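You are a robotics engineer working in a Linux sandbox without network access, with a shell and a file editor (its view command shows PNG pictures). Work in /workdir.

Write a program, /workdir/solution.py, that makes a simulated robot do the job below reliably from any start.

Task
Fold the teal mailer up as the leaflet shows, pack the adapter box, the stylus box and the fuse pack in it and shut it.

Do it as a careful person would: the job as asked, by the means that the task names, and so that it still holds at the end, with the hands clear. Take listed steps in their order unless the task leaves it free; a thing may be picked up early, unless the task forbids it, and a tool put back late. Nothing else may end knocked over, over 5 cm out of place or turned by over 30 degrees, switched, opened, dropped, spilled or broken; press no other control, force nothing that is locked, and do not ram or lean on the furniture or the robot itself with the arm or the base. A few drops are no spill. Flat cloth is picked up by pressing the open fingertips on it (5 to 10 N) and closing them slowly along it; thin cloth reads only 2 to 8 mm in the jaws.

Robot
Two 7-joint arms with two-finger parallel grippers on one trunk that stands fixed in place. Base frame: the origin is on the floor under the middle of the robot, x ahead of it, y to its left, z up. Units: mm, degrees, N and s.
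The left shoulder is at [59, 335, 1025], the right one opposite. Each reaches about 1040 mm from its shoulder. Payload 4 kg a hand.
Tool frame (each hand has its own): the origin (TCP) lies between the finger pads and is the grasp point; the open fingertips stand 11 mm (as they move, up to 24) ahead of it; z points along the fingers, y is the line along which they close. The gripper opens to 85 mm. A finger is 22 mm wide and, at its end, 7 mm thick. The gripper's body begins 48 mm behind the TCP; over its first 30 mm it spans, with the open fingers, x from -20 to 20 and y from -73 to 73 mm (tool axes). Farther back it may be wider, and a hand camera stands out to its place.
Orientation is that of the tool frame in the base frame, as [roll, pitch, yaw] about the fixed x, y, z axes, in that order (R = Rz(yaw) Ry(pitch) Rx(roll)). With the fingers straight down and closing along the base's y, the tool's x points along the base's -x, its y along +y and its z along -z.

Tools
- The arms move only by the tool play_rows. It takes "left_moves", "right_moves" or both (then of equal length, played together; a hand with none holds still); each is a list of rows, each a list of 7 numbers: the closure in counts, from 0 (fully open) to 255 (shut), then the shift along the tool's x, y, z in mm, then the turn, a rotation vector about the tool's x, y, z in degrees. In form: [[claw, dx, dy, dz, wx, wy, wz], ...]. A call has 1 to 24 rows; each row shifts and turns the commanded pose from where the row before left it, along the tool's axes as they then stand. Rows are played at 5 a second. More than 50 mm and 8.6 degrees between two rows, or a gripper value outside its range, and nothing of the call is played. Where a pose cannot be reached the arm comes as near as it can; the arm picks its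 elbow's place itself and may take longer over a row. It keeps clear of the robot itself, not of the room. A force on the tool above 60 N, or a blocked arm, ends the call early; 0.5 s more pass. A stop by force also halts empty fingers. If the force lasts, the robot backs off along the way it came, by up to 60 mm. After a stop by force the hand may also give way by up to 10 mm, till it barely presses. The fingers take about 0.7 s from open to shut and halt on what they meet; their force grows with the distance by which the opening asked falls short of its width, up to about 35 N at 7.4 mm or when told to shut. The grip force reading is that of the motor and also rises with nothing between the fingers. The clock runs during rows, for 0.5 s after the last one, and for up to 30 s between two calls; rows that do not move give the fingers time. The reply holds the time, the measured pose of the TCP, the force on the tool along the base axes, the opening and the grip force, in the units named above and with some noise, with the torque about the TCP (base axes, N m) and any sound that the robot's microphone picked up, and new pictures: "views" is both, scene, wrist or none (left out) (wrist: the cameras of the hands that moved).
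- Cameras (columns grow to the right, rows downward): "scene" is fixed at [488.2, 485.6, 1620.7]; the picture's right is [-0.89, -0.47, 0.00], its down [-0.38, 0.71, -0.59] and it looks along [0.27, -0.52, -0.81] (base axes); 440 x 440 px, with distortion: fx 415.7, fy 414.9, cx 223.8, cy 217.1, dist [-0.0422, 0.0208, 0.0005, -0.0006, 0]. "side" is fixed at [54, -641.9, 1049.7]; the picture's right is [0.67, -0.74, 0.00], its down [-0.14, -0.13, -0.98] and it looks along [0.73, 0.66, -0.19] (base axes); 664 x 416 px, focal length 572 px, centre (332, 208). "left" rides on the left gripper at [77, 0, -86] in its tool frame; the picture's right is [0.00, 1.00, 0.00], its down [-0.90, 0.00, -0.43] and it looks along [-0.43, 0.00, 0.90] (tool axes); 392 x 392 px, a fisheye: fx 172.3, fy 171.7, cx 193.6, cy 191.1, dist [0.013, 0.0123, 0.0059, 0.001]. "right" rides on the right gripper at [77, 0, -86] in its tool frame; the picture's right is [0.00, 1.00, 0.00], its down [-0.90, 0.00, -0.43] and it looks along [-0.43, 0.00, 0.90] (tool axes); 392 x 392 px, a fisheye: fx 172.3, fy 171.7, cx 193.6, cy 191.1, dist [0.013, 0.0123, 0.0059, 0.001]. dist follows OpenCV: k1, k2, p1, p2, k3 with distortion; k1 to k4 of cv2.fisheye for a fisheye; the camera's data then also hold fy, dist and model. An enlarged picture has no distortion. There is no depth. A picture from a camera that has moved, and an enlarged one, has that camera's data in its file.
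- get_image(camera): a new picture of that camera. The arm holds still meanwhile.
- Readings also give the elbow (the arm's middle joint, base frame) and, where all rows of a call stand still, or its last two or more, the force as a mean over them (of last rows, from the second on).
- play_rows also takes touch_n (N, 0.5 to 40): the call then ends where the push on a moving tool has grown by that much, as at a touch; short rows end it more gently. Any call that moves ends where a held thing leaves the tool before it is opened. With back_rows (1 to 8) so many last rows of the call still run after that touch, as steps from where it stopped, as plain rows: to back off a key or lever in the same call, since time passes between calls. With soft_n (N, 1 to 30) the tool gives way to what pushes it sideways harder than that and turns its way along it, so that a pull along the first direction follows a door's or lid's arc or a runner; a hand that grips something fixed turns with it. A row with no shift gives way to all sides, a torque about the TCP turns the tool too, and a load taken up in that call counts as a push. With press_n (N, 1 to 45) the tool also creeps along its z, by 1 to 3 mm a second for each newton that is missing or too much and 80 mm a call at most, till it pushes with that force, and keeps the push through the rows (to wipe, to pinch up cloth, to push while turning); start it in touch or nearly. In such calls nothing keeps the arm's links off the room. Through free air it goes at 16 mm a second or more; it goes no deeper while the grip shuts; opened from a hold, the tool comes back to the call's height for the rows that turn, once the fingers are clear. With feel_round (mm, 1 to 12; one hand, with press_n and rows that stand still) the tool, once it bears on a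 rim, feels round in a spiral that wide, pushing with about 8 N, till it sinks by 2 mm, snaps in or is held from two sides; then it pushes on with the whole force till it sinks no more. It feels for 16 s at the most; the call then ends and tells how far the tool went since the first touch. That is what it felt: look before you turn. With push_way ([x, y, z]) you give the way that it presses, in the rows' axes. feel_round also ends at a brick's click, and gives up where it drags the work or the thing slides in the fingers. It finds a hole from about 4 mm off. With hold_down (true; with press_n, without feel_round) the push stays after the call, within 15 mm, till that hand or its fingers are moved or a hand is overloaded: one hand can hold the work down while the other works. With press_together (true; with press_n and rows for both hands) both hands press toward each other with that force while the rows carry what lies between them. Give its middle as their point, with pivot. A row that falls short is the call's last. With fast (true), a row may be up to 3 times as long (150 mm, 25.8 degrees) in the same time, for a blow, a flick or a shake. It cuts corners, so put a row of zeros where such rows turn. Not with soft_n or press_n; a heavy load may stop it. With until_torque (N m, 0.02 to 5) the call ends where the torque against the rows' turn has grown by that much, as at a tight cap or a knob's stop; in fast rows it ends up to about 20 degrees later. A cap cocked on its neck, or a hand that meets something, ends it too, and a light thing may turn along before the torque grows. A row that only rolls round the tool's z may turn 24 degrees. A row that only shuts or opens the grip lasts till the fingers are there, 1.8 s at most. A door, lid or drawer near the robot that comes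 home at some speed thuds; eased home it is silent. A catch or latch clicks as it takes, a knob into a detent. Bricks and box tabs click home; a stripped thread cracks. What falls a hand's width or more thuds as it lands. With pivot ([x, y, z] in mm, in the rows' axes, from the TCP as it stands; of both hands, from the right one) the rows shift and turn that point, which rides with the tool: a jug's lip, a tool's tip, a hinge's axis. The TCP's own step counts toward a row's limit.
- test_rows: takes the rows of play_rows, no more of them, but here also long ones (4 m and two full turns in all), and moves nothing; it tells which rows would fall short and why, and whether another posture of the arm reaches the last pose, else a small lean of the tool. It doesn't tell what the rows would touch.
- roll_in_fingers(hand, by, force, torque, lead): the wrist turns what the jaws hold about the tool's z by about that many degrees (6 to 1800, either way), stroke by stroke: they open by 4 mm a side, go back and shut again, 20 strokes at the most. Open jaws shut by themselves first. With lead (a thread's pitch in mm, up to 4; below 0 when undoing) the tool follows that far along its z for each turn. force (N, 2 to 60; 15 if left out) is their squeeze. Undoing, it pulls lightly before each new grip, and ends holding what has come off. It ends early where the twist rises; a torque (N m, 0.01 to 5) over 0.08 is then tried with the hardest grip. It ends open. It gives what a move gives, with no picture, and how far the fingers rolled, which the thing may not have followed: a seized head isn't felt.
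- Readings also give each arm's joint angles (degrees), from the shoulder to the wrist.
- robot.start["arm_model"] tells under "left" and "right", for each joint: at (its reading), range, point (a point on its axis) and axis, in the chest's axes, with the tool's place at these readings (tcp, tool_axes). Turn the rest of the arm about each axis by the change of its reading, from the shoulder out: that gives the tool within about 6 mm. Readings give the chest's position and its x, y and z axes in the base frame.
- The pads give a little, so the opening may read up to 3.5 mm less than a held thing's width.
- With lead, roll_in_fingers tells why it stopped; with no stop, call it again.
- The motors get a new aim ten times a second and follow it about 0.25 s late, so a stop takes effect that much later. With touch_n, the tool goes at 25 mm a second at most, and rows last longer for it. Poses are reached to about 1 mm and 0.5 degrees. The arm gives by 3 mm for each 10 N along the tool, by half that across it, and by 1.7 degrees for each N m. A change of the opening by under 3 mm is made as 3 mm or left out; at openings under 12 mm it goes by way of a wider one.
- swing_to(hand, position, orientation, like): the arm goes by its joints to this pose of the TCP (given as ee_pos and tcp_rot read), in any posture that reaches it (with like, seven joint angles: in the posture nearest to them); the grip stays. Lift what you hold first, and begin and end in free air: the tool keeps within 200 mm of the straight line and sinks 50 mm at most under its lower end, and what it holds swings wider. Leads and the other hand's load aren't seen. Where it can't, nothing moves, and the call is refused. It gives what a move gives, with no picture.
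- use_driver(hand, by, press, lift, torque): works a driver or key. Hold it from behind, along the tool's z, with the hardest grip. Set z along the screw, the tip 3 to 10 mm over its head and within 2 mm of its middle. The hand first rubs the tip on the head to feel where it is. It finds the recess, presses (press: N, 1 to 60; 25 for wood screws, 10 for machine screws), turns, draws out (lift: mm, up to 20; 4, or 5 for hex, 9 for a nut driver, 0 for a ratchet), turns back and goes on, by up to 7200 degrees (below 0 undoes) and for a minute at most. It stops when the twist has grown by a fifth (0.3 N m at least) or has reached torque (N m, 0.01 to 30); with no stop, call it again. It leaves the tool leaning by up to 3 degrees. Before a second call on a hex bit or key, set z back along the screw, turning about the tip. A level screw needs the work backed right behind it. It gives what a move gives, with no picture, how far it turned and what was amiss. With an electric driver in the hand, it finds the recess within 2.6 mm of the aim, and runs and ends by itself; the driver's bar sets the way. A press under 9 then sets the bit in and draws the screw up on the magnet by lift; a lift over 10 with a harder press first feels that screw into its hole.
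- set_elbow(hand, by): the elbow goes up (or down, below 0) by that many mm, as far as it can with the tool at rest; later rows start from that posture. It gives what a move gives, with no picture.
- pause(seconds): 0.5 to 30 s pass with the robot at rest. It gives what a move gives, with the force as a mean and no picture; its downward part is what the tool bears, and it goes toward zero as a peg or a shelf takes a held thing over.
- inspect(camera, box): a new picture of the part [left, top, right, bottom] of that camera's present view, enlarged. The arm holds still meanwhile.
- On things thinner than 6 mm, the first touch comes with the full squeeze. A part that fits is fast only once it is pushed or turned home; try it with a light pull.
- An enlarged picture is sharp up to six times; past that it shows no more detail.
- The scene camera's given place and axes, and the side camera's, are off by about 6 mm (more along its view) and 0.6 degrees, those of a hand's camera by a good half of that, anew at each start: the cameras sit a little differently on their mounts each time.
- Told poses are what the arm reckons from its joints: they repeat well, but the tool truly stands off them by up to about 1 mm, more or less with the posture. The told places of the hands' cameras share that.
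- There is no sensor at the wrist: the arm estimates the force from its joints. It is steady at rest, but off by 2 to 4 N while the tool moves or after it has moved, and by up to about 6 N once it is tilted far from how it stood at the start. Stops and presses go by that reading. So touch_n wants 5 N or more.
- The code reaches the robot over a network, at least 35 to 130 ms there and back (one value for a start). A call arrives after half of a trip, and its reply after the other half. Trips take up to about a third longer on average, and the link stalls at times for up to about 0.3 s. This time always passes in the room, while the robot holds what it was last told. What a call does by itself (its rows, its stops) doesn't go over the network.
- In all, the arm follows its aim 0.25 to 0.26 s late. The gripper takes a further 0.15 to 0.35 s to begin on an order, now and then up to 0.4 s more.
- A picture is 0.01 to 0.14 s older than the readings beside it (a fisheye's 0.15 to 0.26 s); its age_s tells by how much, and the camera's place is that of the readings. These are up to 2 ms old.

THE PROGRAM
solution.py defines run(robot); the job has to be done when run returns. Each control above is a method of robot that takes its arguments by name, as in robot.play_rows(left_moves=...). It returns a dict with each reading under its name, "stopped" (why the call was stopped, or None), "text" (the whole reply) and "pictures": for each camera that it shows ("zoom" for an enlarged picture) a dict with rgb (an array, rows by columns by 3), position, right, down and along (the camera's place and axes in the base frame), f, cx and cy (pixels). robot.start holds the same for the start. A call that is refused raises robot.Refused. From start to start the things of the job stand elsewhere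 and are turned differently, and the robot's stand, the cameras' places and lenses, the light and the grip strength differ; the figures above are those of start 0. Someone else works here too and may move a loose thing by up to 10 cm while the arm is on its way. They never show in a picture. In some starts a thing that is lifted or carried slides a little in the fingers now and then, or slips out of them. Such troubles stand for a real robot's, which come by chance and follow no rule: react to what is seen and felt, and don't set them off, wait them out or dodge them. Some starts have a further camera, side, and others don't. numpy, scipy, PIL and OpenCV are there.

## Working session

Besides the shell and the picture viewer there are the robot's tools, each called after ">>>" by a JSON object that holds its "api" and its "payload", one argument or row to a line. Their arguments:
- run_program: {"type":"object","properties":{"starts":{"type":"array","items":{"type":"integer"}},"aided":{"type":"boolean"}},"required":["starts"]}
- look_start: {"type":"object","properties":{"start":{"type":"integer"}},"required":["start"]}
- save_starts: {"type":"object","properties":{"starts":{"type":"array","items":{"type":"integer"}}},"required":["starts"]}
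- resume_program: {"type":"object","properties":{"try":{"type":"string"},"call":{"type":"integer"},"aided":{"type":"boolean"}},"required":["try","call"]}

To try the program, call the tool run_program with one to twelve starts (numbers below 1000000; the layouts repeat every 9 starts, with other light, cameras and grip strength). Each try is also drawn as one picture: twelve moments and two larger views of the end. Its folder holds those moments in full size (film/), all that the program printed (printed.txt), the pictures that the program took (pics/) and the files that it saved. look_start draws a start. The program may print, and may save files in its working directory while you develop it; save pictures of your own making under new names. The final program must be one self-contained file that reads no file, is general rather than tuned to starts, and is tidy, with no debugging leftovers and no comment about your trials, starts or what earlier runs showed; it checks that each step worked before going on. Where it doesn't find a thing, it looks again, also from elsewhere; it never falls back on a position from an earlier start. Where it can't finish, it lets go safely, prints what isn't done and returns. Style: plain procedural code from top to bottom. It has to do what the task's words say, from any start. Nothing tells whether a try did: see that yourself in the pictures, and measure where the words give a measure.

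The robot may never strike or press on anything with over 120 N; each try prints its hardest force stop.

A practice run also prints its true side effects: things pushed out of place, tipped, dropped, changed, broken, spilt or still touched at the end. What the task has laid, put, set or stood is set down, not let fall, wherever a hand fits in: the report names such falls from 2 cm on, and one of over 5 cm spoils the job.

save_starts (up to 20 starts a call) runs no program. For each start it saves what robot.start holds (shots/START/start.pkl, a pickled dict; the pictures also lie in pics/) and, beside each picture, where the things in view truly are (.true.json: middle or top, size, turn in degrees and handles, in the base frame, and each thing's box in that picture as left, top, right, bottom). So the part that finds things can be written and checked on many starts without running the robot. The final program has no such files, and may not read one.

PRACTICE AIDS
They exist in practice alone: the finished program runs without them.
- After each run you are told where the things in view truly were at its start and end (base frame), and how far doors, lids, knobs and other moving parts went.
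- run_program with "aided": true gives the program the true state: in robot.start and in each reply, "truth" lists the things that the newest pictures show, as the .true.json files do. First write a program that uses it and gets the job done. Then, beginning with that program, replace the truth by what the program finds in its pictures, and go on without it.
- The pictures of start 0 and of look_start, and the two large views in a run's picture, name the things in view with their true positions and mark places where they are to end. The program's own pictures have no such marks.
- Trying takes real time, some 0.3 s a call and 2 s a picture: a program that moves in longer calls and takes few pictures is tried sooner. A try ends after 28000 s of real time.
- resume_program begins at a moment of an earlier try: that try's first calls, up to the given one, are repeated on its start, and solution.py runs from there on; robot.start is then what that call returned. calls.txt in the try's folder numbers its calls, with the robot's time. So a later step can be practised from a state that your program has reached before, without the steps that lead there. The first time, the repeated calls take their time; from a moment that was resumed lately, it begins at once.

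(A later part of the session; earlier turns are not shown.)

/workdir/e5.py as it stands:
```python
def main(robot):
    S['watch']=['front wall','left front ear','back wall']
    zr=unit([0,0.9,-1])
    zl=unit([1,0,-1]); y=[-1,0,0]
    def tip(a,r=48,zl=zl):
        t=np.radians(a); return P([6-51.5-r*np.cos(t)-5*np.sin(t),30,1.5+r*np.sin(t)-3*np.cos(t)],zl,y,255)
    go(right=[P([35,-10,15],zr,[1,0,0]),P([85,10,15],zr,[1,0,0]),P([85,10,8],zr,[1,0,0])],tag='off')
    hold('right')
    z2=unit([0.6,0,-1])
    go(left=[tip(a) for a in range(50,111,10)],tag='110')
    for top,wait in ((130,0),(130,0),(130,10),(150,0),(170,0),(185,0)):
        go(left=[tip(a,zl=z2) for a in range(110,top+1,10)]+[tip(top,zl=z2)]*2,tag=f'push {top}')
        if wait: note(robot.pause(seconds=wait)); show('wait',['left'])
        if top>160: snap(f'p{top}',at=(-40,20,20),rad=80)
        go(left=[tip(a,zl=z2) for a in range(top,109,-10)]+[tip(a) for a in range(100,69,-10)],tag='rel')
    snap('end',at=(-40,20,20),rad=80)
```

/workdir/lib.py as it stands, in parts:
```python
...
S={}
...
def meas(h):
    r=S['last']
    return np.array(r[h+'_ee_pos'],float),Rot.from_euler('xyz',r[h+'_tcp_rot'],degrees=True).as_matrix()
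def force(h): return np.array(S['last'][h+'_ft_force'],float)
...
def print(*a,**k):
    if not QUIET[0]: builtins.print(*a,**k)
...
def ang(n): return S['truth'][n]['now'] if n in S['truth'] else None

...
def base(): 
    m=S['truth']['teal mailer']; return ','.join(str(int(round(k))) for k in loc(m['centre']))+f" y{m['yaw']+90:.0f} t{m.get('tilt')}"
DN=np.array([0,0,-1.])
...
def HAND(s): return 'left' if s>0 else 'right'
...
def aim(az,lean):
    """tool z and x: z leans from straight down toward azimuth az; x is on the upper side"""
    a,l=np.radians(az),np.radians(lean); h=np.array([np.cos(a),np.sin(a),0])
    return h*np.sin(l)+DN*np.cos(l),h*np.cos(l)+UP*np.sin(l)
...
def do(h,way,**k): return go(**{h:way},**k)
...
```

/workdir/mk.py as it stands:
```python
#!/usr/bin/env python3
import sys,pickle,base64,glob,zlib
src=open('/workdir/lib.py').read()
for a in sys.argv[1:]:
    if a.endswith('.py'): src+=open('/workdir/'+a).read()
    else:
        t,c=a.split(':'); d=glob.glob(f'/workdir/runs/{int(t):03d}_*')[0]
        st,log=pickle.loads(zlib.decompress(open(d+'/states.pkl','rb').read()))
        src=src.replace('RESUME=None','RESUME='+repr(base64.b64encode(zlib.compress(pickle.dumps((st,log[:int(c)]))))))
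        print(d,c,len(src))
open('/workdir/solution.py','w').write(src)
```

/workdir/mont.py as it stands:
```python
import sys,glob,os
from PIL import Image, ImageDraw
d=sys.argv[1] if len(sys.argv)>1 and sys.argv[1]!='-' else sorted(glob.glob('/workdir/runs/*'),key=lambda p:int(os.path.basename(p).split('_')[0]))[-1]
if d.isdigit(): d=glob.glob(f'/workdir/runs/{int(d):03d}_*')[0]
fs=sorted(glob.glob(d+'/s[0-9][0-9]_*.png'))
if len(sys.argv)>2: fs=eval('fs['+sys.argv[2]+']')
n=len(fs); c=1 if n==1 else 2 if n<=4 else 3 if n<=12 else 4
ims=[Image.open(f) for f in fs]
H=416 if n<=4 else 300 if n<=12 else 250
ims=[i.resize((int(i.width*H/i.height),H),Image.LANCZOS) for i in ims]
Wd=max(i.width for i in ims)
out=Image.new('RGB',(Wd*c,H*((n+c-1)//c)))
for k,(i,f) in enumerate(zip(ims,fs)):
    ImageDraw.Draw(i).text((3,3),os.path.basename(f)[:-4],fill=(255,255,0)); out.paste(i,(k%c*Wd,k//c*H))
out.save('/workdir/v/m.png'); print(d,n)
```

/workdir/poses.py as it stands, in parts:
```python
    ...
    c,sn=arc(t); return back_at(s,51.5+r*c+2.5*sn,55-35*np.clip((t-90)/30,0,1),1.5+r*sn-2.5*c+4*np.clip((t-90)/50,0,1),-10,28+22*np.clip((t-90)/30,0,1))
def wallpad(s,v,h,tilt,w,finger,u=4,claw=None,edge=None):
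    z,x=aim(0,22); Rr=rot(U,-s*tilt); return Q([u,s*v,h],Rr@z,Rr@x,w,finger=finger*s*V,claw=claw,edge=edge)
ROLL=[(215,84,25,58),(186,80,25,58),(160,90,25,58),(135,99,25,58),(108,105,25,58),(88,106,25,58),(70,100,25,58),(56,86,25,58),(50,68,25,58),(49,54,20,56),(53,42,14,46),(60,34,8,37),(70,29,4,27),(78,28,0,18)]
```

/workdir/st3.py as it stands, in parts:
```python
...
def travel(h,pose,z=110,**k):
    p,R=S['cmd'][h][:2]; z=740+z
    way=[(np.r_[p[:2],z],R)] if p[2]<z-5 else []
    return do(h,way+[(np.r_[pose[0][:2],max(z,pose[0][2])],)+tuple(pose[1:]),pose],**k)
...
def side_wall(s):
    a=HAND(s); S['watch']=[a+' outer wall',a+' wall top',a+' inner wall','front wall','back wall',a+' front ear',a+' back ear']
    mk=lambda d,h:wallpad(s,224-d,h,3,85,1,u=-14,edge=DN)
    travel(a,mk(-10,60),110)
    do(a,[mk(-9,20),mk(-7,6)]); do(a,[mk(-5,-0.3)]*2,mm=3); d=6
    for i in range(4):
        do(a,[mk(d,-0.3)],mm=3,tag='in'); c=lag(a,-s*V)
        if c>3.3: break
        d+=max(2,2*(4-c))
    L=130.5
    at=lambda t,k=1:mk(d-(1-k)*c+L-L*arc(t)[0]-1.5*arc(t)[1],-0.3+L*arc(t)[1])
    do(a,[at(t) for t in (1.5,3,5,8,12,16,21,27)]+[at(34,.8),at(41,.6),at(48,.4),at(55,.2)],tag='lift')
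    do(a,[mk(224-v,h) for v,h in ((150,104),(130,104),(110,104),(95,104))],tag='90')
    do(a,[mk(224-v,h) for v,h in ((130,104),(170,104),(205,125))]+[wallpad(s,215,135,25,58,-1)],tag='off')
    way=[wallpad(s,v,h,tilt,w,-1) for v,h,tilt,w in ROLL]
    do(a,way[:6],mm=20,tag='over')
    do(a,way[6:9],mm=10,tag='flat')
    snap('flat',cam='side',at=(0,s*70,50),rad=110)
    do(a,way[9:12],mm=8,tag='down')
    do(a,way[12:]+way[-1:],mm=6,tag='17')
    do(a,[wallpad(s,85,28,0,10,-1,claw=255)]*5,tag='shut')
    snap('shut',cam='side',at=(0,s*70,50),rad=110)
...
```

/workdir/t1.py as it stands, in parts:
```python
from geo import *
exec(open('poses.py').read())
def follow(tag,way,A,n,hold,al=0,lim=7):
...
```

>>> {"api": "resume_program", "payload": {
  "try": "032_start4",
  "call": 60,
  "aided": true
}}

```text
start 4: the program ran to its end; ended at 207 s after 38 calls; force stops 0; side effects: post box is still touched; picture: runs/033_start4/film.png
truly, at the start (base frame, mm): teal mailer middle [612.0, 42.0, 741.0], turned -80.0 degrees; adapter box middle [686.0, 264.0, 748.0], turned -105.0 degrees; teal mailer inside top [616.0, 43.0, 743.0], turned -80.0 degrees; stylus box middle [774.0, 272.0, 748.0], turned -94.0 degrees; fuse pack middle [736.0, -339.0, 748.0], turned -124.0 degrees; teal mailer right front ear middle [550.0, -82.0, 741.0], turned to -0.0 degrees (shut 90.0, open 0.0); teal mailer right wall top middle [639.0, -115.0, 741.0], turned to -0.0 degrees (shut 90.0, open 0.0); teal mailer left inner wall middle [579.0, 233.0, 741.0], turned to -0.0 degrees (shut 90.0, open 0.0); teal mailer right outer wall middle [633.0, -81.0, 741.0], turned to -0.0 degrees (shut 90.0, open 0.0); teal mailer left front ear middle [512.0,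 139.0, 741.0], turned to -0.0 degrees (shut 90.0, open 0.0); teal mailer right inner wall middle [645.0, -149.0, 741.0], turned to -0.0 degrees (shut 90.0, open 0.0); teal mailer left wall top middle [585.0, 200.0, 741.0], turned to -0.0 degrees (shut 90.0, open 0.0); teal mailer left outer wall middle [591.0, 166.0, 741.0], turned to -0.0 degrees (shut 90.0, open 0.0); teal mailer front wall middle [530.0, 28.0, 741.0], turned to 0.0 degrees (shut 90.0, open 0.0); teal mailer right back ear middle [711.0, -55.0, 741.0], turned to 0.0 degrees (shut 90.0, open 0.0); teal mailer left back ear middle [673.0, 167.0, 741.0], turned to 0.0 degrees (shut 90.0, open 0.0)
truly, at the end (base frame, mm): teal mailer middle [580.0, 48.0, 741.0], turned -89.0 degrees; adapter box middle [670.0, 221.0, 748.0], turned -122.0 degrees; teal mailer inside top [584.0, 48.0, 743.0], turned -89.0 degrees; stylus box middle [774.0, 272.0, 748.0], turned -94.0 degrees; fuse pack middle [736.0, -339.0, 748.0], turned -124.0 degrees; teal mailer left back ear middle [621.0, 142.0, 778.0], turned to 80.7 degrees (shut 90.0, open 0.0); teal mailer back wall middle [643.0, 49.0, 771.0], turned to 68.9 degrees (shut 90.0, open 0.0); teal mailer left front ear middle [540.0, 139.0, 777.0], turned to 88.1 degrees (shut 90.0, open 0.0); teal mailer front wall middle [519.0, 48.0, 771.0], turned to 71.8 degrees (shut 90.0, open 0.0); teal mailer left outer wall middle [579.0, 173.0, 742.0], turned to 0.1 degrees (shut 90.0, open 0.0); teal mailer right lid wing middle [664.0, -53.0, 850.0], turned to 27.9 degrees (shut 90.0, open 0.0); teal mailer right front ear middle [542.0, -43.0, 777.0], turned to 86.8 degrees (shut 90.0, open 0.0); teal mailer right back ear middle [623.0, -46.0, 777.0], turned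 to 76.9 degrees (shut 90.0, open 0.0); teal mailer lid middle [673.0, 49.0, 847.0], turned to -0.8 degrees (shut 90.0, open 0.0); teal mailer left wall top middle [579.0, 208.0, 742.0], turned to 1.0 degrees (shut 90.0, open 0.0); teal mailer left lid wing middle [672.0, 154.0, 846.0], turned to 0.4 degrees (shut 90.0, open 0.0)
truly, parts that move: teal mailer right front ear turns from 90 (shut) to 0 (open) degrees: -0 at the start, -18 to 165 on the way, 86.8 at the end; teal mailer right wall top turns from 90 (shut) to 0 (open) degrees: -0 at the start, -0.2 to -0 on the way, -0.2 at the end; teal mailer left inner wall turns from 90 (shut) to 0 (open) degrees: -0 at the start, -0 to -0 on the way, 0 at the end; teal mailer right outer wall turns from 90 (shut) to 0 (open) degrees: -0 at the start, -0.1 to 0.6 on the way, 0.5 at the end; teal mailer left front ear turns from 90 (shut) to 0 (open) degrees: -0 at the start, -18 to 165.9 on the way, 88.1 at the end; teal mailer right inner wall turns from 90 (shut) to 0 (open) degrees: -0 at the start, -0 to -0 on the way, -0 at the end; teal mailer left wall top turns from 90 (shut) to 0 (open) degrees: -0 at the start, -0 to 2.2 on the way, 1 at the end; teal mailer left outer wall turns from 90 (shut) to 0 (open) degrees: -0 at the start, -0.2 to 2 on the way, 0.1 at the end
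,0,1 y1 t0
#71 [rest] 157s l 30,228,121 e 1,0,0 F -1,0,4 w32 | 80.8 70.2 | 0,0,1 y1 t0
#72 [at] 162s l -104,139,31 e 0,-1,0 F -3,-2,3 w35 | -6.7 72.7 | 0,0,1 y1 t0
#73 [75] 164s l -56,124,44 e 0,0,0 F -3,0,1 w35 | 65.6 81.1 | 0,0,1 y1 t0
#74 [135] 166s l -52,88,45 e 0,-1,0 F 1,1,2 w30 | 135.4 71.7 | 1,1,1 y1 t0
#75 [full] 168s l -59,84,44 e 1,0,0 F -1,0,1 w11 | 165.9 72.6 | 1,1,1 y1 t0
#76 [rest] 170s l -66,198,152 e 0,0,0 F 0,-1,1 w34 | 88.1 71.8 | 1,1,1 y1 t0
#77 [None] 172s r -5,-15,67 e 0,0,0 F 1,0,-1 w65 STOP stopped in row 3 (right hand): the held thing left the tool; the commanded pose is now the measured one <stopped in row 3 (right hand)=the held thing left the tool; the commanded pose is now the measured one> | 88.1 71.8 | -1,1,2 y1 t0
#82 [hold] 182s l 10,41,29 e 1,-1,0 F -15,7,40 w0 | 88.1 71.8 | 0,0,1 y1 t0
#86 [in] 188s r -8,-183,16 e 0,-7,0 F 2,-8,1 w86 | 0.2 -0.1 0.0 71.8 69.6 86.7 79.5 | 1,0,1 y1 t0
#87 [lift] 191s r -8,-127,123 e 0,0,0 F 2,1,-2 w85 | 0.6 -0.1 0.0 71.8 69.5 86.7 79.5 | 1,0,1 y1 t0
#88 [90] 192s r -7,-60,122 e 1,-7,1 F 1,-8,2 w84 | 0.6 -0.1 0.0 71.8 69.3 86.7 79.5 | 1,0,1 y1 t0
#89 [off] 195s r -3,-252,139 e 0,-3,0 F 1,0,0 w58 | 0.6 -0.1 -0.0 71.8 69.3 86.7 79.5 | 1,0,1 y1 t0
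#90 [over] 198s r -3,-124,110 e 0,-2,0 F 1,0,0 w58 | 0.5 -0.2 -0.0 71.8 69.3 86.7 79.5 | 2,0,1 y1 t0
#91 [flat] 200s r -4,-86,72 e 0,-2,0 F 1,0,0 w58 | 0.5 -0.2 -0.0 71.8 69.3 86.7 79.5 | 2,0,1 y1 t0
  angles flat {'back wall': 69, 'front wall': 72, 'left back ear': 81, 'left front ear': 88, 'left wall top': 1, 'lid': -1, 'right back ear': 80, 'right front ear': 87, 'right lid wing': 28} base [ 2. -0.  1.] -89.0 0
#93 [down] 202s r -4,-84,52 e 0,-2,0 F 2,1,-1 w37 | 0.5 -0.2 -0.0 71.8 69.3 86.7 79.4 | 2,-1,1 y1 t0
#94 [17] 203s r -5,-89,50 e 0,-2,0 F 2,0,0 w18 | 0.5 -0.2 -0.0 71.8 69.3 86.7 79.4 | 2,-1,1 y1 t0
#95 [shut] 204s r -6,-92,50 e -1,-2,-1 F 0,0,0 w3 | 0.5 -0.2 -0.0 71.8 69.3 87.7 79.4 | 2,-1,1 y1 t0
  angles shut {'back wall': 69, 'front wall': 72, 'left back ear': 81, 'left front ear': 88, 'left wall top': 1, 'lid': -1, 'right back ear': 79, 'right front ear': 88, 'right lid wing': 28} base [ 2. -1.  1.] -89.0 0
#97 [open] 207s r -5,-93,142 e 0,-3,0 F 2,0,-1 w30 | 0.5 -0.2 -0.0 71.8 68.9 86.8 76.9 | 2,-1,1 y1 t0
  angles end {'back wall': 69, 'front wall': 72, 'left back ear': 81, 'left front ear': 88, 'left wall top': 1, 'lid': -1, 'right back ear': 77, 'right front ear': 87, 'right lid wing': 28} base [ 2. -1.  1.] -89.0 0
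calls 98 real 85
```

```bash
cd /workdir; head -9 runs/033_start4/printed.txt | cut -c1-150; python3 mont.py; grep -n "wall\|lift" e5.py e6.py | head -20
```

```text
#60 [rest] 133s r -65,-198,153 e 1,-1,1 F 1,0,1 w34 | 86.8 72.8 | 2,-2,1 y1 t0
#61 [None] 135s l -1,20,63 e 0,0,0 F 0,0,2 w75 STOP stopped in row 3 (left hand): the held thing left the tool; the commanded pose is now the measured
#66 [hold] 145s r 14,-14,17 e 3,1,-5 F -5,-6,31 w79 | 86.7 72.8 | 2,-1,1 y1 t0
#67 [at] 148s l 102,150,36 e 4,2,9 F 2,2,15 w35 | -1.3 69.1 | 0,0,1 y1 t0
#68 [75] 150s l 45,131,41 e 0,1,0 F 0,1,1 w32 | 69.1 85.3 | 0,0,1 y1 t0
#69 [135] 153s l 49,93,40 e 0,0,0 F 0,-2,4 w32 | 139.7 71.8 | 0,0,1 y1 t0
#70 [full] 154s l 54,92,38 e 1,1,-1 F 0,0,2 w21 | 156.9 72.8 | 0,0,1 y1 t0
#71 [rest] 157s l 30,228,121 e 1,0,0 F -1,0,4 w32 | 80.8 70.2 | 0,0,1 y1 t0
#72 [at] 162s l -104,139,31 e 0,-1,0 F -3,-2,3 w35 | -6.7 72.7 | 0,0,1 y1 t0
/workdir/runs/033_start4 3
e5.py:2:    S['watch']=['front wall','left front ear','back wall']
e6.py:2:    true_frame(); S['watch']=['left outer wall','left wall top','left inner wall']
e6.py:26:        if ang('left inner wall')>3: break
```

View /workdir/v/m.png

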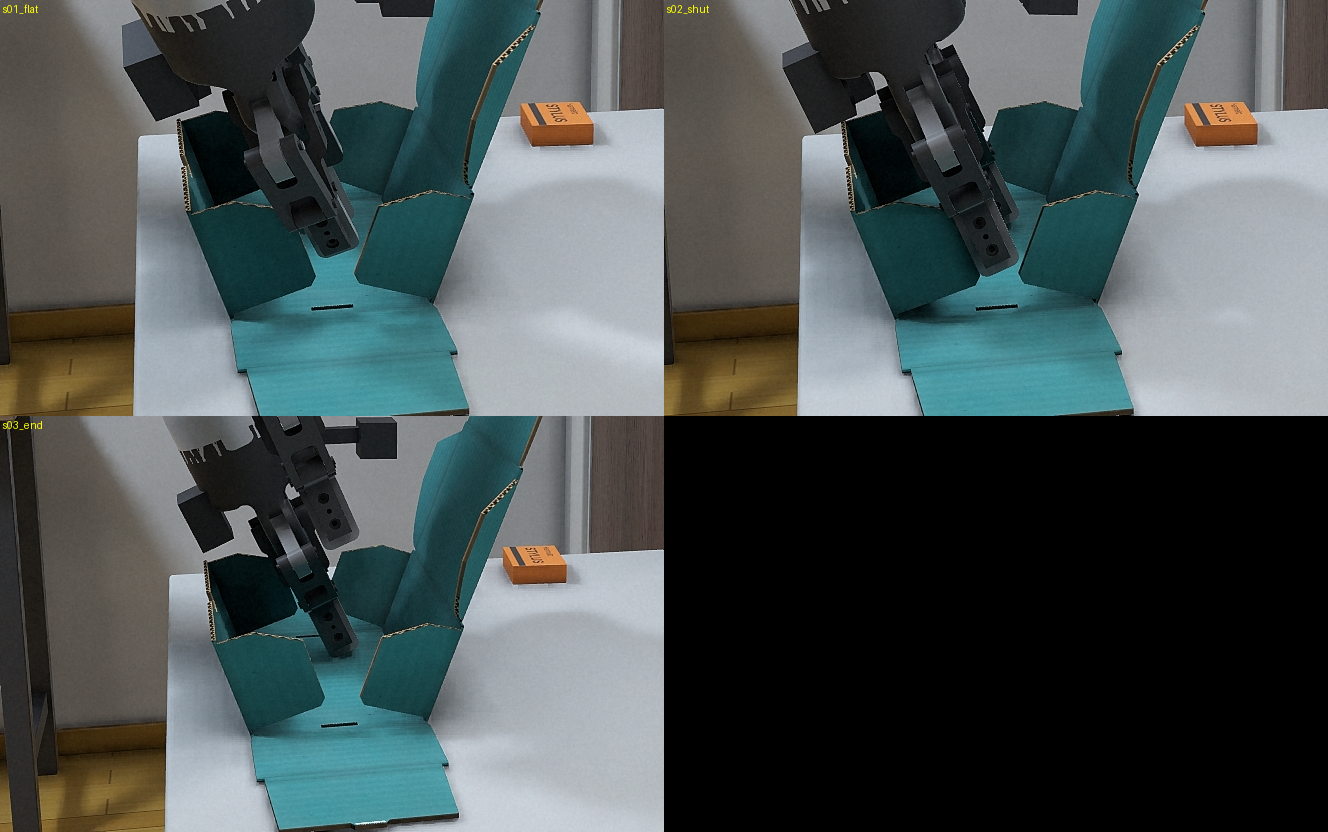

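```bash
cd /workdir; cat e6.py; for r in runs/01[0-7]*; do grep -l "left inner wall'\]" $r/solution.py; done; cut -c1-190 runs/016_start4/printed.txt | tail -12
```

```text
def main(robot):
    true_frame(); S['watch']=['left outer wall','left wall top','left inner wall']
    dn=np.array([0,0,-1.])
    for c in (30,60,90,120,150,180,200,220,240,255,0):
        r=go(left=[S['cmd']['left']+(c,)]*3); print(c,r['left_grip_width'],end='; ')
    print()
    zr=rot([1,0,0],20)@dn
    swing('right',P([0,-20,150],zr,[1,0,0],0,11))
    zl=rot([1,0,0],-3)@dn; y=[0,-1,0]
    mk=lambda p:PF(p,zl,y,0,85,-1)
    swing('left',mk([-25,235,150]))
    go(left=mk([-25,232,20]),right=P([0,-20,20],zr,[1,0,0],0,11),tag='down')
    go(right=P([0,-20,4],zr,[1,0,0],0,11),mm=5,tag='near')
    go(right=[S['cmd']['right']]*6,press_n=25,push_way=list(map(float,S['cmd']['right'][1].T@dn)),hold_down=True,tag='hold')
    print(S['last']['text'])
    for over,step in ((3,3),(6,3),(6,8)):
        e=224+loc(S['truth']['teal mailer']['centre'])[1]
        go(left=mk([-25,e+5,10]),tag='at')
        go(left=[mk([-25,e+4,-0.5])]*2,mm=5,tag='low')
        go(left=[mk([-25,e-over,-0.5])],mm=2,tag='in')
        arc=lambda a:mk([-25,e-over-65*(1-np.cos(np.radians(a))),-0.5+65*np.sin(np.radians(a))])
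        for a0,a1 in ((0,10),(10,25),(25,45)):
            go(left=[arc(a) for a in np.linspace(a0,a1,int((a1-a0)/step)+2)[1:]],tag=f'arc {a1}')
        snap(f'o{over}',at=(0,180,20),rad=80)
        go(left=[mk([-25,e+5,60])],tag='away')
        if ang('left inner wall')>3: break
runs/010_start4/solution.py
runs/011_start4/solution.py
runs/012_start4/solution.py
runs/013_start4/solution.py
runs/014_start2/solution.py
runs/015_start4/solution.py
runs/016_start4/solution.py
runs/017_start4/solution.py
  angles wing60 {'left lid wing': 59} base [2.1 0.6 2. ] -80.0 0
#12 [pinch] t=29.4 l: [185.9 107.4  50.1] err [ 4.3 25.6  9.6] 2.6 F [ 0.6 24.8 13.3] w 2.4 | 25.4 0.0 -0.1 | [  8.8 -19.8   2. ] -81.0 0
  angles pinch {'left back ear': 1, 'left lid wing': 26, 'tuck flap': 1} base [  8.8 -19.8   2. ] -81.0 0
#14 [None] t=30.8 r: [166.4 -39.2  22.7] err [0. 0. 0.] 0.0 F [0.2 0.5 0.8] w 85.1 STOP stopped in row 1 (left hand): the held thing left the tool; the commanded pose is now the measured one
#17 [hold] t=35.8 r: [-27.9 -26.2  16.9] err [ 0.5  0.9 -0.1] 1.2 F [-4.1 -3.7 25.2] w 85.6 | 20.3 0.1 -0.0 | [  4.5 -21.1   1. ] -81.0 0
#18 [roll 30] t=37.7 l: [140.5  82.6  98. ] err [-0.4 -0.4 -0.2] 0.1 F [ 1.7 -1.   2.5] w 0.0 | 20.3 0.1 -0.0 | [  4.5 -21.1   1. ] -81.0 0
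#19 [roll 65] t=40.5 l: [ 68.9  82.1 129.9] err [-0.3 -0.9 -2.1] 0.1 F [0.4 0.8 3.6] w 0.0 | 20.3 0.1 -0.0 | [  4.5 -21.1   1. ] -81.0 0
  angles up {'left back ear': 1, 'left lid wing': 20, 'right lid wing': 1, 'tuck flap': 1} base [  4.5 -21.1   1. ] -81.0 0
#21 [back] t=42.8 l: [140.6  81.8  96.5] err [-0.2 -1.2 -1.7] 0.4 F [-0.8  0.4  2. ] w 0.0 | 20.3 0.1 -0.0 | [  4.5 -21.1   1. ] -81.0 0
#22 [off] t=45.7 l: [ 92.3  85.4 146.4] err [ 1.  -0.8 -1.2] 0.2 F [-0.5 -0.7  2. ] w 45.5 | 20.3 0.1 -0.0 | [  4.5 -21.1   1. ] -81.0 0
  angles rest {'left back ear': 1, 'left lid wing': 20, 'right lid wing': 1, 'tuck flap': 1} base [  4.5 -21.1   1. ] -81.0 0
calls 23 real 89
```

```bash
cd /workdir; python3 - <<'EOF'
s=open('poses.py').read()
s=s.replace("u=4,claw=None,edge=None","u=4,claw=None,edge=None,lean=22").replace("z,x=aim(0,22); Rr","z,x=aim(0,lean); Rr")
open('poses.py','w').write(s)
s=open('st3.py').read()
s=s.replace("mk=lambda d,h:wallpad(s,224-d,h,3,85,1,u=-14,edge=DN)","mk=lambda d,h,w=85:wallpad(s,224-d,h,3,w,1,u=-27,lean=0)")
s=s.replace("do(a,[mk(224-v,h) for v,h in ((150,104),(130,104),(110,104),(95,104))],tag='90')","do(a,[mk(224-v,h,50) for v,h in ((160,104),(150,104),(130,104),(110,104))],tag='80')")
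s=s.replace("do(a,[mk(224-v,h) for v,h in ((130,104),(170,104),(205,125))]+[wallpad(s,215,135,25,58,-1)],tag='off')","do(a,[mk(224-v,h,50) for v,h in ((130,104),(170,104),(205,115))]+[wallpad(s,220,125,25,58,-1)],tag='off')")
open('st3.py','w').write(s)
EOF
./mk.py poses.py st3.py 33:82
```

```text
/workdir/runs/033_start4 82 2274997
```

>>> {"api": "resume_program", "payload": {
  "try": "033_start4",
  "call": 82,
  "aided": true
}}

```text
start 4: the program ran to its end; ended at 207 s after 16 calls; force stops 0; side effects: post box is still touched; picture: runs/034_start4/film.png
truly, at the start (base frame, mm): teal mailer middle [612.0, 42.0, 741.0], turned -80.0 degrees; adapter box middle [686.0, 264.0, 748.0], turned -105.0 degrees; teal mailer inside top [616.0, 43.0, 743.0], turned -80.0 degrees; stylus box middle [774.0, 272.0, 748.0], turned -94.0 degrees; fuse pack middle [736.0, -339.0, 748.0], turned -124.0 degrees; teal mailer right front ear middle [550.0, -82.0, 741.0], turned to -0.0 degrees (shut 90.0, open 0.0); teal mailer right wall top middle [639.0, -115.0, 741.0], turned to -0.0 degrees (shut 90.0, open 0.0); teal mailer left inner wall middle [579.0, 233.0, 741.0], turned to -0.0 degrees (shut 90.0, open 0.0); teal mailer right outer wall middle [633.0, -81.0, 741.0], turned to -0.0 degrees (shut 90.0, open 0.0); teal mailer left front ear middle [512.0, 139.0, 741.0], turned to -0.0 degrees (shut 90.0, open 0.0); teal mailer right inner wall middle [645.0, -149.0, 741.0], turned to -0.0 degrees (shut 90.0, open 0.0); teal mailer left wall top middle [585.0, 200.0, 741.0], turned to -0.0 degrees (shut 90.0, open 0.0); teal mailer left outer wall middle [591.0, 166.0, 741.0], turned to -0.0 degrees (shut 90.0, open 0.0); teal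 mailer front wall middle [530.0, 28.0, 741.0], turned to 0.0 degrees (shut 90.0, open 0.0); teal mailer right back ear middle [711.0, -55.0, 741.0], turned to 0.0 degrees (shut 90.0, open 0.0); teal mailer left back ear middle [673.0, 167.0, 741.0], turned to 0.0 degrees (shut 90.0, open 0.0)
truly, at the end (base frame, mm): teal mailer middle [580.0, 48.0, 741.0], turned -90.0 degrees; adapter box middle [670.0, 221.0, 748.0], turned -122.0 degrees; teal mailer inside top [584.0, 49.0, 743.0], turned -90.0 degrees; stylus box middle [774.0, 272.0, 748.0], turned -94.0 degrees; fuse pack middle [736.0, -339.0, 748.0], turned -124.0 degrees; teal mailer left back ear middle [620.0, 142.0, 777.0], turned to 80.7 degrees (shut 90.0, open 0.0); teal mailer back wall middle [643.0, 49.0, 771.0], turned to 69.5 degrees (shut 90.0, open 0.0); teal mailer left front ear middle [540.0, 139.0, 777.0], turned to 88.1 degrees (shut 90.0, open 0.0); teal mailer front wall middle [519.0, 48.0, 771.0], turned to 71.5 degrees (shut 90.0, open 0.0); teal mailer left outer wall middle [579.0, 173.0, 742.0], turned to 0.2 degrees (shut 90.0, open 0.0); teal mailer right lid wing middle [662.0, -53.0, 851.0], turned to 27.9 degrees (shut 90.0, open 0.0); teal mailer right front ear middle [541.0, -43.0, 777.0], turned to 86.8 degrees (shut 90.0, open 0.0); teal mailer right back ear middle [622.0, -45.0, 777.0], turned to 79.5 degrees (shut 90.0, open 0.0); teal mailer lid middle [672.0, 49.0, 847.0], turned to -0.8 degrees (shut 90.0, open 0.0); teal mailer left wall top middle [579.0, 208.0, 742.0], turned to 1.1 degrees (shut 90.0, open 0.0); teal mailer left lid wing middle [671.0, 154.0, 847.0], turned to 0.4 degrees (shut 90.0, open 0.0)
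truly, parts that move: teal mailer right front ear turns from 90 (shut) to 0 (open) degrees: -0 at the start, -0 to 90.5 on the way, 86.8 at the end; teal mailer right wall top turns from 90 (shut) to 0 (open) degrees: -0 at the start, -0.1 to 0.1 on the way, 0.1 at the end; teal mailer left inner wall turns from 90 (shut) to 0 (open) degrees: -0 at the start, -0 to -0 on the way, 0 at the end; teal mailer right outer wall turns from 90 (shut) to 0 (open) degrees: -0 at the start, -0 to 0.8 on the way, 0.8 at the end; teal mailer left front ear turns from 90 (shut) to 0 (open) degrees: -0 at the start, -6.7 to 165.9 on the way, 88.1 at the end; teal mailer right inner wall turns from 90 (shut) to 0 (open) degrees: -0 at the start, -0 to 0.3 on the way, 0.3 at the end; teal mailer left wall top turns from 90 (shut) to 0 (open) degrees: -0 at the start, -0 to 1.2 on the way, 1.1 at the end; teal mailer left outer wall turns from 90 (shut) to 0 (open) degrees: -0 at the start, -0 to 0.2 on the way, 0.2 at the end
#82 [hold] 182s l 10,41,29 e 1,-1,0 F -15,7,40 w0 | 88.1 71.8 | 0,0,1 y1 t0
#86 [in] 189s r -27,-181,13 e 0,-5,0 F -1,-7,0 w85 | 0.2 0.0 -0.0 71.8 69.6 86.7 79.5 | 1,0,1 y1 t0
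#87 [lift] 192s r -27,-126,120 e 0,0,0 F 1,1,-1 w85 | 0.8 0.0 -0.0 71.8 69.5 86.7 79.5 | 1,0,1 y1 t0
#88 [80] 193s r -27,-86,126 e 0,0,0 F 0,0,0 w50 | 0.8 0.0 -0.0 71.8 69.5 86.7 79.5 | 1,0,1 y1 t0
#89 [off] 195s r -4,-254,130 e -1,0,1 F 0,1,0 w58 | 0.8 0.0 0.3 71.8 69.5 86.7 79.5 | 1,0,1 y1 t0
#90 [over] 198s r -3,-122,110 e 0,0,0 F 2,1,1 w58 | 0.8 0.1 0.3 71.8 69.5 86.7 79.5 | 1,0,1 y1 t0
#91 [flat] 200s r -4,-83,72 e -1,1,0 F 2,1,1 w58 | 0.8 0.1 0.3 71.8 69.5 86.7 79.5 | 2,0,1 y1 t0
  angles flat {'back wall': 70, 'front wall': 72, 'left back ear': 81, 'left front ear': 88, 'left wall top': 1, 'lid': -1, 'right back ear': 80, 'right front ear': 87, 'right lid wing': 28, 'right outer wall': 1} base [ 2. -0.  1.] -89.0 0
#93 [down] 202s r -5,-80,54 e 0,1,1 F 1,0,0 w37 | 0.8 0.1 0.3 71.8 69.5 86.7 79.5 | 2,0,1 y1 t0
#94 [17] 203s r -6,-86,51 e 0,1,0 F 1,0,1 w18 | 0.8 0.1 0.3 71.8 69.5 86.7 79.5 | 2,0,1 y1 t0
#95 [shut] 204s r -6,-90,51 e 0,0,0 F 2,0,0 w2 | 0.8 0.1 0.3 71.5 69.5 90.5 79.5 | 2,0,1 y1 t0
  angles shut {'back wall': 70, 'front wall': 72, 'left back ear': 81, 'left front ear': 88, 'left wall top': 1, 'lid': -1, 'right back ear': 80, 'right front ear': 90, 'right lid wing': 28, 'right outer wall': 1} base [ 2. -0.  1.] -89.0 0
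#97 [open] 207s r -5,-90,143 e 0,0,1 F 2,0,-1 w30 | 0.8 0.1 0.3 71.5 69.5 86.8 79.5 | 2,-1,1 y0 t0
  angles end {'back wall': 70, 'front wall': 72, 'left back ear': 81, 'left front ear': 88, 'left wall top': 1, 'lid': -1, 'right back ear': 80, 'right front ear': 87, 'right lid wing': 28, 'right outer wall': 1} base [ 2. -1.  1.] -90.0 0
calls 98 real 37
```

```bash
cd /workdir; python3 mont.py
```

```text
/workdir/runs/034_start4 3
```

View /workdir/v/m.png

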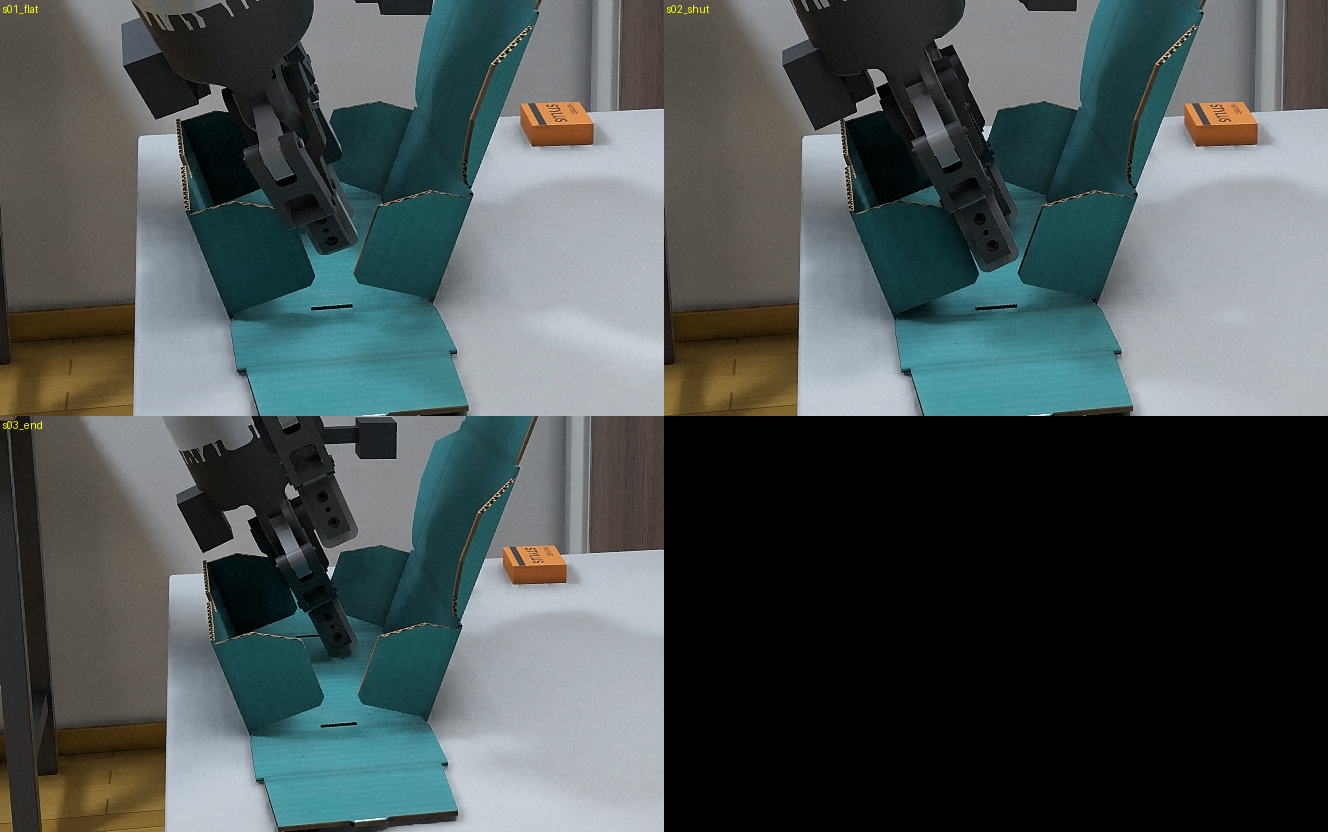

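```bash
cd /workdir; for r in runs/01[0-5]*; do if grep -q "arc 45\|arc {a1}" $r/solution.py && grep -q "over,step" $r/solution.py; then echo $r; grep -v "^ \|^$" $r/printed.txt | cut -c1-170 | tail -22; fi; done | tail -30
```

```text
runs/014_start2
#17 [at] t=36.6 l: [-25.5 187.9  23.7] err [-0.5 -0.3  0.5] 0.2 F [0.4 1.  1.4] w 85.1 | 0.0 -0.0 -0.0 | [0.1 1.  1. ] -82.0 0
#18 [low] t=38.0 l: [-25.3 187.5  13.3] err [-0.3  0.3  0.6] 0.2 F [-0.2  1.5  1. ] w 85.1 | 0.0 -0.0 -0.0 | [0.1 1.  1. ] -82.0 0
#19 [in] t=39.4 l: [-25.7 182.4  13.2] err [-1.   2.2  0.5] 0.1 F [-0.8  3.7  2.6] w 85.1 | 0.0 -0.0 -0.0 | [0.1 1.  1. ] -82.0 0
#20 [arc 10] t=40.8 l: [-25.7 181.4  23.6] err [-1.   2.1 -0.4] 0.1 F [0.3 5.2 0.8] w 85.1 | 2.6 2.2 1.9 | [0.1 1.  1. ] -82.0 0
#21 [arc 25] t=42.6 l: [-25.4 178.1  39.2] err [-1.  4. -1.] 0.3 F [-0.5  6.4 -0.3] w 85.1 | 4.1 7.8 7.6 | [0.1 1.  1. ] -82.0 0
#22 [arc 45] t=44.5 l: [-25.3 163.9  59.2] err [-0.7  2.7  0.5] 0.3 F [0.4 5.4 1.6] w 85.1 | 0.6 27.0 16.6 | [0.1 1.  1. ] -82.0 0
#24 [away] t=46.3 l: [-24.9 188.3  73.2] err [ 0.1  0.2 -0. ] 0.2 F [0.5 0.6 0.7] w 85.1 | 0.0 7.0 1.2 | [0.1 1.  1. ] -82.0 0
#25 [at] t=47.3 l: [-25.  188.4  22.6] err [-0.1  0.2 -0.6] 0.2 F [0.4 0.5 0.7] w 85.1 | 0.0 7.0 1.2 | [0.1 1.  1. ] -82.0 0
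#26 [low] t=49.4 l: [-24.4 187.6  13.1] err [0.5 0.5 0.4] 0.2 F [1.8 1.  4. ] w 85.1 | 0.0 7.0 1.2 | [0.1 1.  1. ] -82.0 0
#27 [in] t=51.0 l: [-25.3 181.3  13. ] err [-0.9  4.1  0.3] 0.3 F [-0.1  6.4  3.3] w 85.1 | -0.0 6.9 1.2 | [0.1 1.  1. ] -82.0 0
#28 [arc 10] t=52.4 l: [-25.2 179.3  22.4] err [-0.6  3.1 -1.6] 0.2 F [2.4 5.4 0.7] w 85.1 | -0.0 11.7 4.9 | [1.1 0.9 1. ] -82.0 0
#29 [arc 25] t=54.1 l: [-25.4 173.8  38.8] err [-0.8  2.7 -1.4] 0.2 F [1.5 4.2 1.7] w 85.1 | 1.9 18.6 9.7 | [1.1 0.9 1. ] -82.0 0
#30 [arc 45] t=56.1 l: [-25.5 160.6  57.5] err [-0.8  2.4 -1.2] 0.1 F [-0.4  4.4  2.5] w 85.1 | 3.8 28.8 16.3 | [1.1 0.9 1. ] -82.0 0
#32 [away] t=58.0 l: [-24.2 188.   73.3] err [0.8 0.  0.1] 0.3 F [0.2 0.6 1.4] w 85.1 | 0.2 9.6 2.9 | [1.1 0.9 1. ] -82.0 0
#33 [at] t=58.9 l: [-24.6 188.6  23.1] err [ 0.3  0.7 -0.1] 0.2 F [-0.4  1.3  1.1] w 85.1 | 0.2 9.6 2.9 | [1.1 0.9 1. ] -82.0 0
#34 [low] t=60.3 l: [-24.4 187.1  13. ] err [0.6 0.2 0.3] 0.2 F [1.4 1.6 2.5] w 85.1 | 0.2 9.6 2.9 | [1.1 0.9 1. ] -82.0 0
#35 [in] t=61.9 l: [-24.6 180.1  12.9] err [0.  3.2 0.2] 0.3 F [0.6 6.2 3.1] w 85.1 | -0.0 9.8 3.1 | [1.1 0.9 1. ] -82.0 0
#36 [arc 10] t=62.8 l: [-25.  177.4  23.1] err [-0.2  1.3 -0.9] 0.1 F [0.7 4.3 0.3] w 85.1 | 0.1 15.3 6.7 | [1.1 0.9 1. ] -82.0 0
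#37 [arc 25] t=63.8 l: [-25.1 171.   40.3] err [-0.1  0.1  0.1] 0.1 F [-0.1  3.   1. ] w 85.1 | 4.7 19.7 9.6 | [1.1 0.9 1. ] -82.0 0
#38 [arc 45] t=65.0 l: [-25.  158.2  59.1] err [-0.   0.2  0.4] 0.3 F [1.2 3.6 1.1] w 85.1 | 8.8 27.2 14.7 | [1.1 0.9 1. ] -82.0 0
#40 [away] t=66.1 l: [-24.5 188.   73.3] err [0.5 0.1 0.1] 0.3 F [0.6 1.4 0.2] w 85.1 | 0.2 9.8 2.9 | [1.1 0.9 1. ] -82.0 0
calls 40 real 102
```

```bash
cd /workdir; cat > e13.py <<'EOF'
def side_wall(s):
    a=HAND(s); S['watch']=[a+' outer wall',a+' wall top',a+' inner wall']
    S['fine']=1
    for z0,d,tilt,u,lean,step in ((-2,6,3,-27,0,3),(-0.3,6,3,-27,0,3),(-2,3,3,-27,0,3),(-2,6,6,-27,0,3),(-2,6,3,-27,15,3),(-2,9.5,3,0,0,3),(-2,6,3,-27,0,12),(-0.3,6,3,-27,0,1.5)):
        mk=lambda d,h,w=85:wallpad(s,224-d,h,tilt,w,1,u=u,lean=lean,edge=DN if lean else None)
        if S.pop('fine',0): travel(a,mk(-10,60),110)
        do(a,[mk(-9,15),mk(-8,6)]); do(a,[mk(-7,z0)]*2,mm=3)
        e0=meas(a)[0]-S['cmd'][a][0]; f0=force(a)
        do(a,[mk(d-(3.5 if u==0 else 0)*2,z0)],mm=3)
        e1=meas(a)[0]-S['cmd'][a][0]; f1=force(a)
        do(a,[mk(d+1-(3.5 if u==0 else 0)*2,12)],mm=step)
        print((z0,d,tilt,u,lean,step),e0,f0[2],e1,f1,'->',meas(a)[0]-S['cmd'][a][0],[ang(n) for n in S['watch']],base())
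        do(a,[mk(-9,15)])
    raise SystemExit
EOF
./mk.py poses.py st3.py e13.py 33:82
```

```text
/workdir/runs/033_start4 82 2275873
```

>>> {"api": "resume_program", "payload": {
  "try": "033_start4",
  "call": 82,
  "aided": true
}}

```text
start 4: the program ran to its end; ended at 236 s after 41 calls; force stops 0; side effects: post box is still touched; picture: runs/035_start4/film.png
truly, at the start (base frame, mm): teal mailer middle [612.0, 42.0, 741.0], turned -80.0 degrees; adapter box middle [686.0, 264.0, 748.0], turned -105.0 degrees; teal mailer inside top [616.0, 43.0, 743.0], turned -80.0 degrees; stylus box middle [774.0, 272.0, 748.0], turned -94.0 degrees; fuse pack middle [736.0, -339.0, 748.0], turned -124.0 degrees; teal mailer right front ear middle [550.0, -82.0, 741.0], turned to -0.0 degrees (shut 90.0, open 0.0); teal mailer right wall top middle [639.0, -115.0, 741.0], turned to -0.0 degrees (shut 90.0, open 0.0); teal mailer left inner wall middle [579.0, 233.0, 741.0], turned to -0.0 degrees (shut 90.0, open 0.0); teal mailer right outer wall middle [633.0, -81.0, 741.0], turned to -0.0 degrees (shut 90.0, open 0.0); teal mailer left front ear middle [512.0, 139.0, 741.0], turned to -0.0 degrees (shut 90.0, open 0.0); teal mailer right inner wall middle [645.0, -149.0, 741.0], turned to -0.0 degrees (shut 90.0, open 0.0); teal mailer left wall top middle [585.0, 200.0, 741.0], turned to -0.0 degrees (shut 90.0, open 0.0); teal mailer left outer wall middle [591.0, 166.0, 741.0], turned to -0.0 degrees (shut 90.0, open 0.0); teal mailer front wall middle [530.0, 28.0, 741.0], turned to 0.0 degrees (shut 90.0, open 0.0); teal mailer right back ear middle [711.0, -55.0, 741.0], turned to 0.0 degrees (shut 90.0, open 0.0); teal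 mailer left back ear middle [673.0, 167.0, 741.0], turned to 0.0 degrees (shut 90.0, open 0.0)
truly, at the end (base frame, mm): teal mailer middle [581.0, 48.0, 741.0], turned -90.0 degrees; adapter box middle [672.0, 221.0, 748.0], turned -120.0 degrees; teal mailer inside top [585.0, 48.0, 743.0], turned -90.0 degrees; stylus box middle [774.0, 272.0, 748.0], turned -94.0 degrees; fuse pack middle [736.0, -339.0, 748.0], turned -124.0 degrees; teal mailer right inner wall middle [582.0, -146.0, 743.0], turned to 0.8 degrees (shut 90.0, open 0.0); teal mailer right wall top middle [582.0, -112.0, 742.0], turned to 0.7 degrees (shut 90.0, open 0.0); teal mailer left back ear middle [622.0, 142.0, 777.0], turned to 80.7 degrees (shut 90.0, open 0.0); teal mailer back wall middle [644.0, 48.0, 771.0], turned to 69.6 degrees (shut 90.0, open 0.0); teal mailer left front ear middle [542.0, 139.0, 777.0], turned to 88.1 degrees (shut 90.0, open 0.0); teal mailer right outer wall middle [582.0, -77.0, 742.0], turned to 0.3 degrees (shut 90.0, open 0.0); teal mailer front wall middle [520.0, 48.0, 771.0], turned to 71.8 degrees (shut 90.0, open 0.0); teal mailer left outer wall middle [581.0, 173.0, 742.0], turned to 0.2 degrees (shut 90.0, open 0.0); teal mailer right front ear middle [542.0, -43.0, 777.0], turned to 86.7 degrees (shut 90.0, open 0.0); teal mailer right back ear middle [623.0, -46.0, 777.0], turned to 79.4 degrees (shut 90.0, open 0.0); teal mailer lid middle [673.0, 48.0, 847.0], turned to -0.8 degrees (shut 90.0, open 0.0)
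truly, parts that move: teal mailer right front ear turns from 90 (shut) to 0 (open) degrees: -0 at the start, -0 to 86.7 on the way, 86.7 at the end; teal mailer right wall top turns from 90 (shut) to 0 (open) degrees: -0 at the start, -0.1 to 6.1 on the way, 0.7 at the end; teal mailer left inner wall turns from 90 (shut) to 0 (open) degrees: -0 at the start, -0 to -0 on the way, -0 at the end; teal mailer right outer wall turns from 90 (shut) to 0 (open) degrees: -0 at the start, -0 to 3.5 on the way, 0.3 at the end; teal mailer left front ear turns from 90 (shut) to 0 (open) degrees: -0 at the start, -0 to 88.1 on the way, 88.1 at the end; teal mailer right inner wall turns from 90 (shut) to 0 (open) degrees: -0 at the start, -0 to 6.1 on the way, 0.8 at the end; teal mailer left wall top turns from 90 (shut) to 0 (open) degrees: -0 at the start, -0 to 1.1 on the way, 1.1 at the end; teal mailer left outer wall turns from 90 (shut) to 0 (open) degrees: -0 at the start, -0 to 0.2 on the way, 0.2 at the end
#82 [hold] 182s l 10,41,29 e 1,-1,0 F -15,7,40 w0 | 88.1 71.8 | 0,0,1 y1 t0
(-2, 6, 3, -27, 0, 3) [-0.2  0.3  1.6] 2.2 [ 0.1 -5.2  1.3] [ 1.4 -8.2  3.3] -> [ 0.  -5.  -0.9] [0.3, 5.0, 5.0] 1,0,1 y1 t0
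(-0.3, 6, 3, -27, 0, 3) [-0.   0.4 -0. ] 0.2 [-0.3 -5.2 -0.2] [-1.1 -7.3 -0.7] -> [-0.4 -5.2 -1.2] [2.2, 4.0, 3.8] 1,0,1 y1 t0
(-2, 3, 3, -27, 0, 3) [0.1 0.5 1.6] 3.1 [-0.2 -2.6  1.3] [ 0.8 -3.4  2.4] -> [-0.1 -2.9 -0.7] [3.5, 2.6, 2.3] 2,0,1 y0 t0
(-2, 6, 6, -27, 0, 3) [ 0.3 -0.3  2.1] 3.1 [ 0.8 -5.3  1.4] [ 0.3 -8.5  3.5] -> [ 0.6 -5.6 -0.9] [2.3, 4.1, 3.9] 2,0,1 y0 t0
(-2, 6, 3, -27, 15, 3) [ 0.  -0.2  1.7] 2.4 [ 0.4 -5.6  1.1] [ 2.  -7.8  3.4] -> [ 0.1 -5.6 -1.3] [2.3, 3.9, 3.5] 2,-1,1 y0 t0
(-2, 9.5, 3, 0, 0, 3) [-0.1 -0.4  1.9] 3.2 [ 0.9 -5.6  1.4] [ 0.2 -6.9  2.9] -> [ 0.8 -5.9 -0. ] [2.2, 4.1, 3.9] 3,-1,1 y0 t0
(-2, 6, 3, -27, 0, 12) [ 0.3 -0.5  1.7] 1.6 [ 0.7 -5.7  1.4] [ 1.1 -7.9  1.6] -> [ 0.5 -5.6 -0.4] [0.9, 5.5, 5.4] 3,-1,1 y0 t0
(-0.3, 6, 3, -27, 0, 1.5) [-0.2 -0.5  1. ] -0.1 [-0.1 -6.  -0. ] [-0.7 -6.6 -0.2] -> [-0.1 -5.4  0.7] [0.0, 6.1, 6.1] 3,-1,1 y0 t0
calls 123 real 74
```

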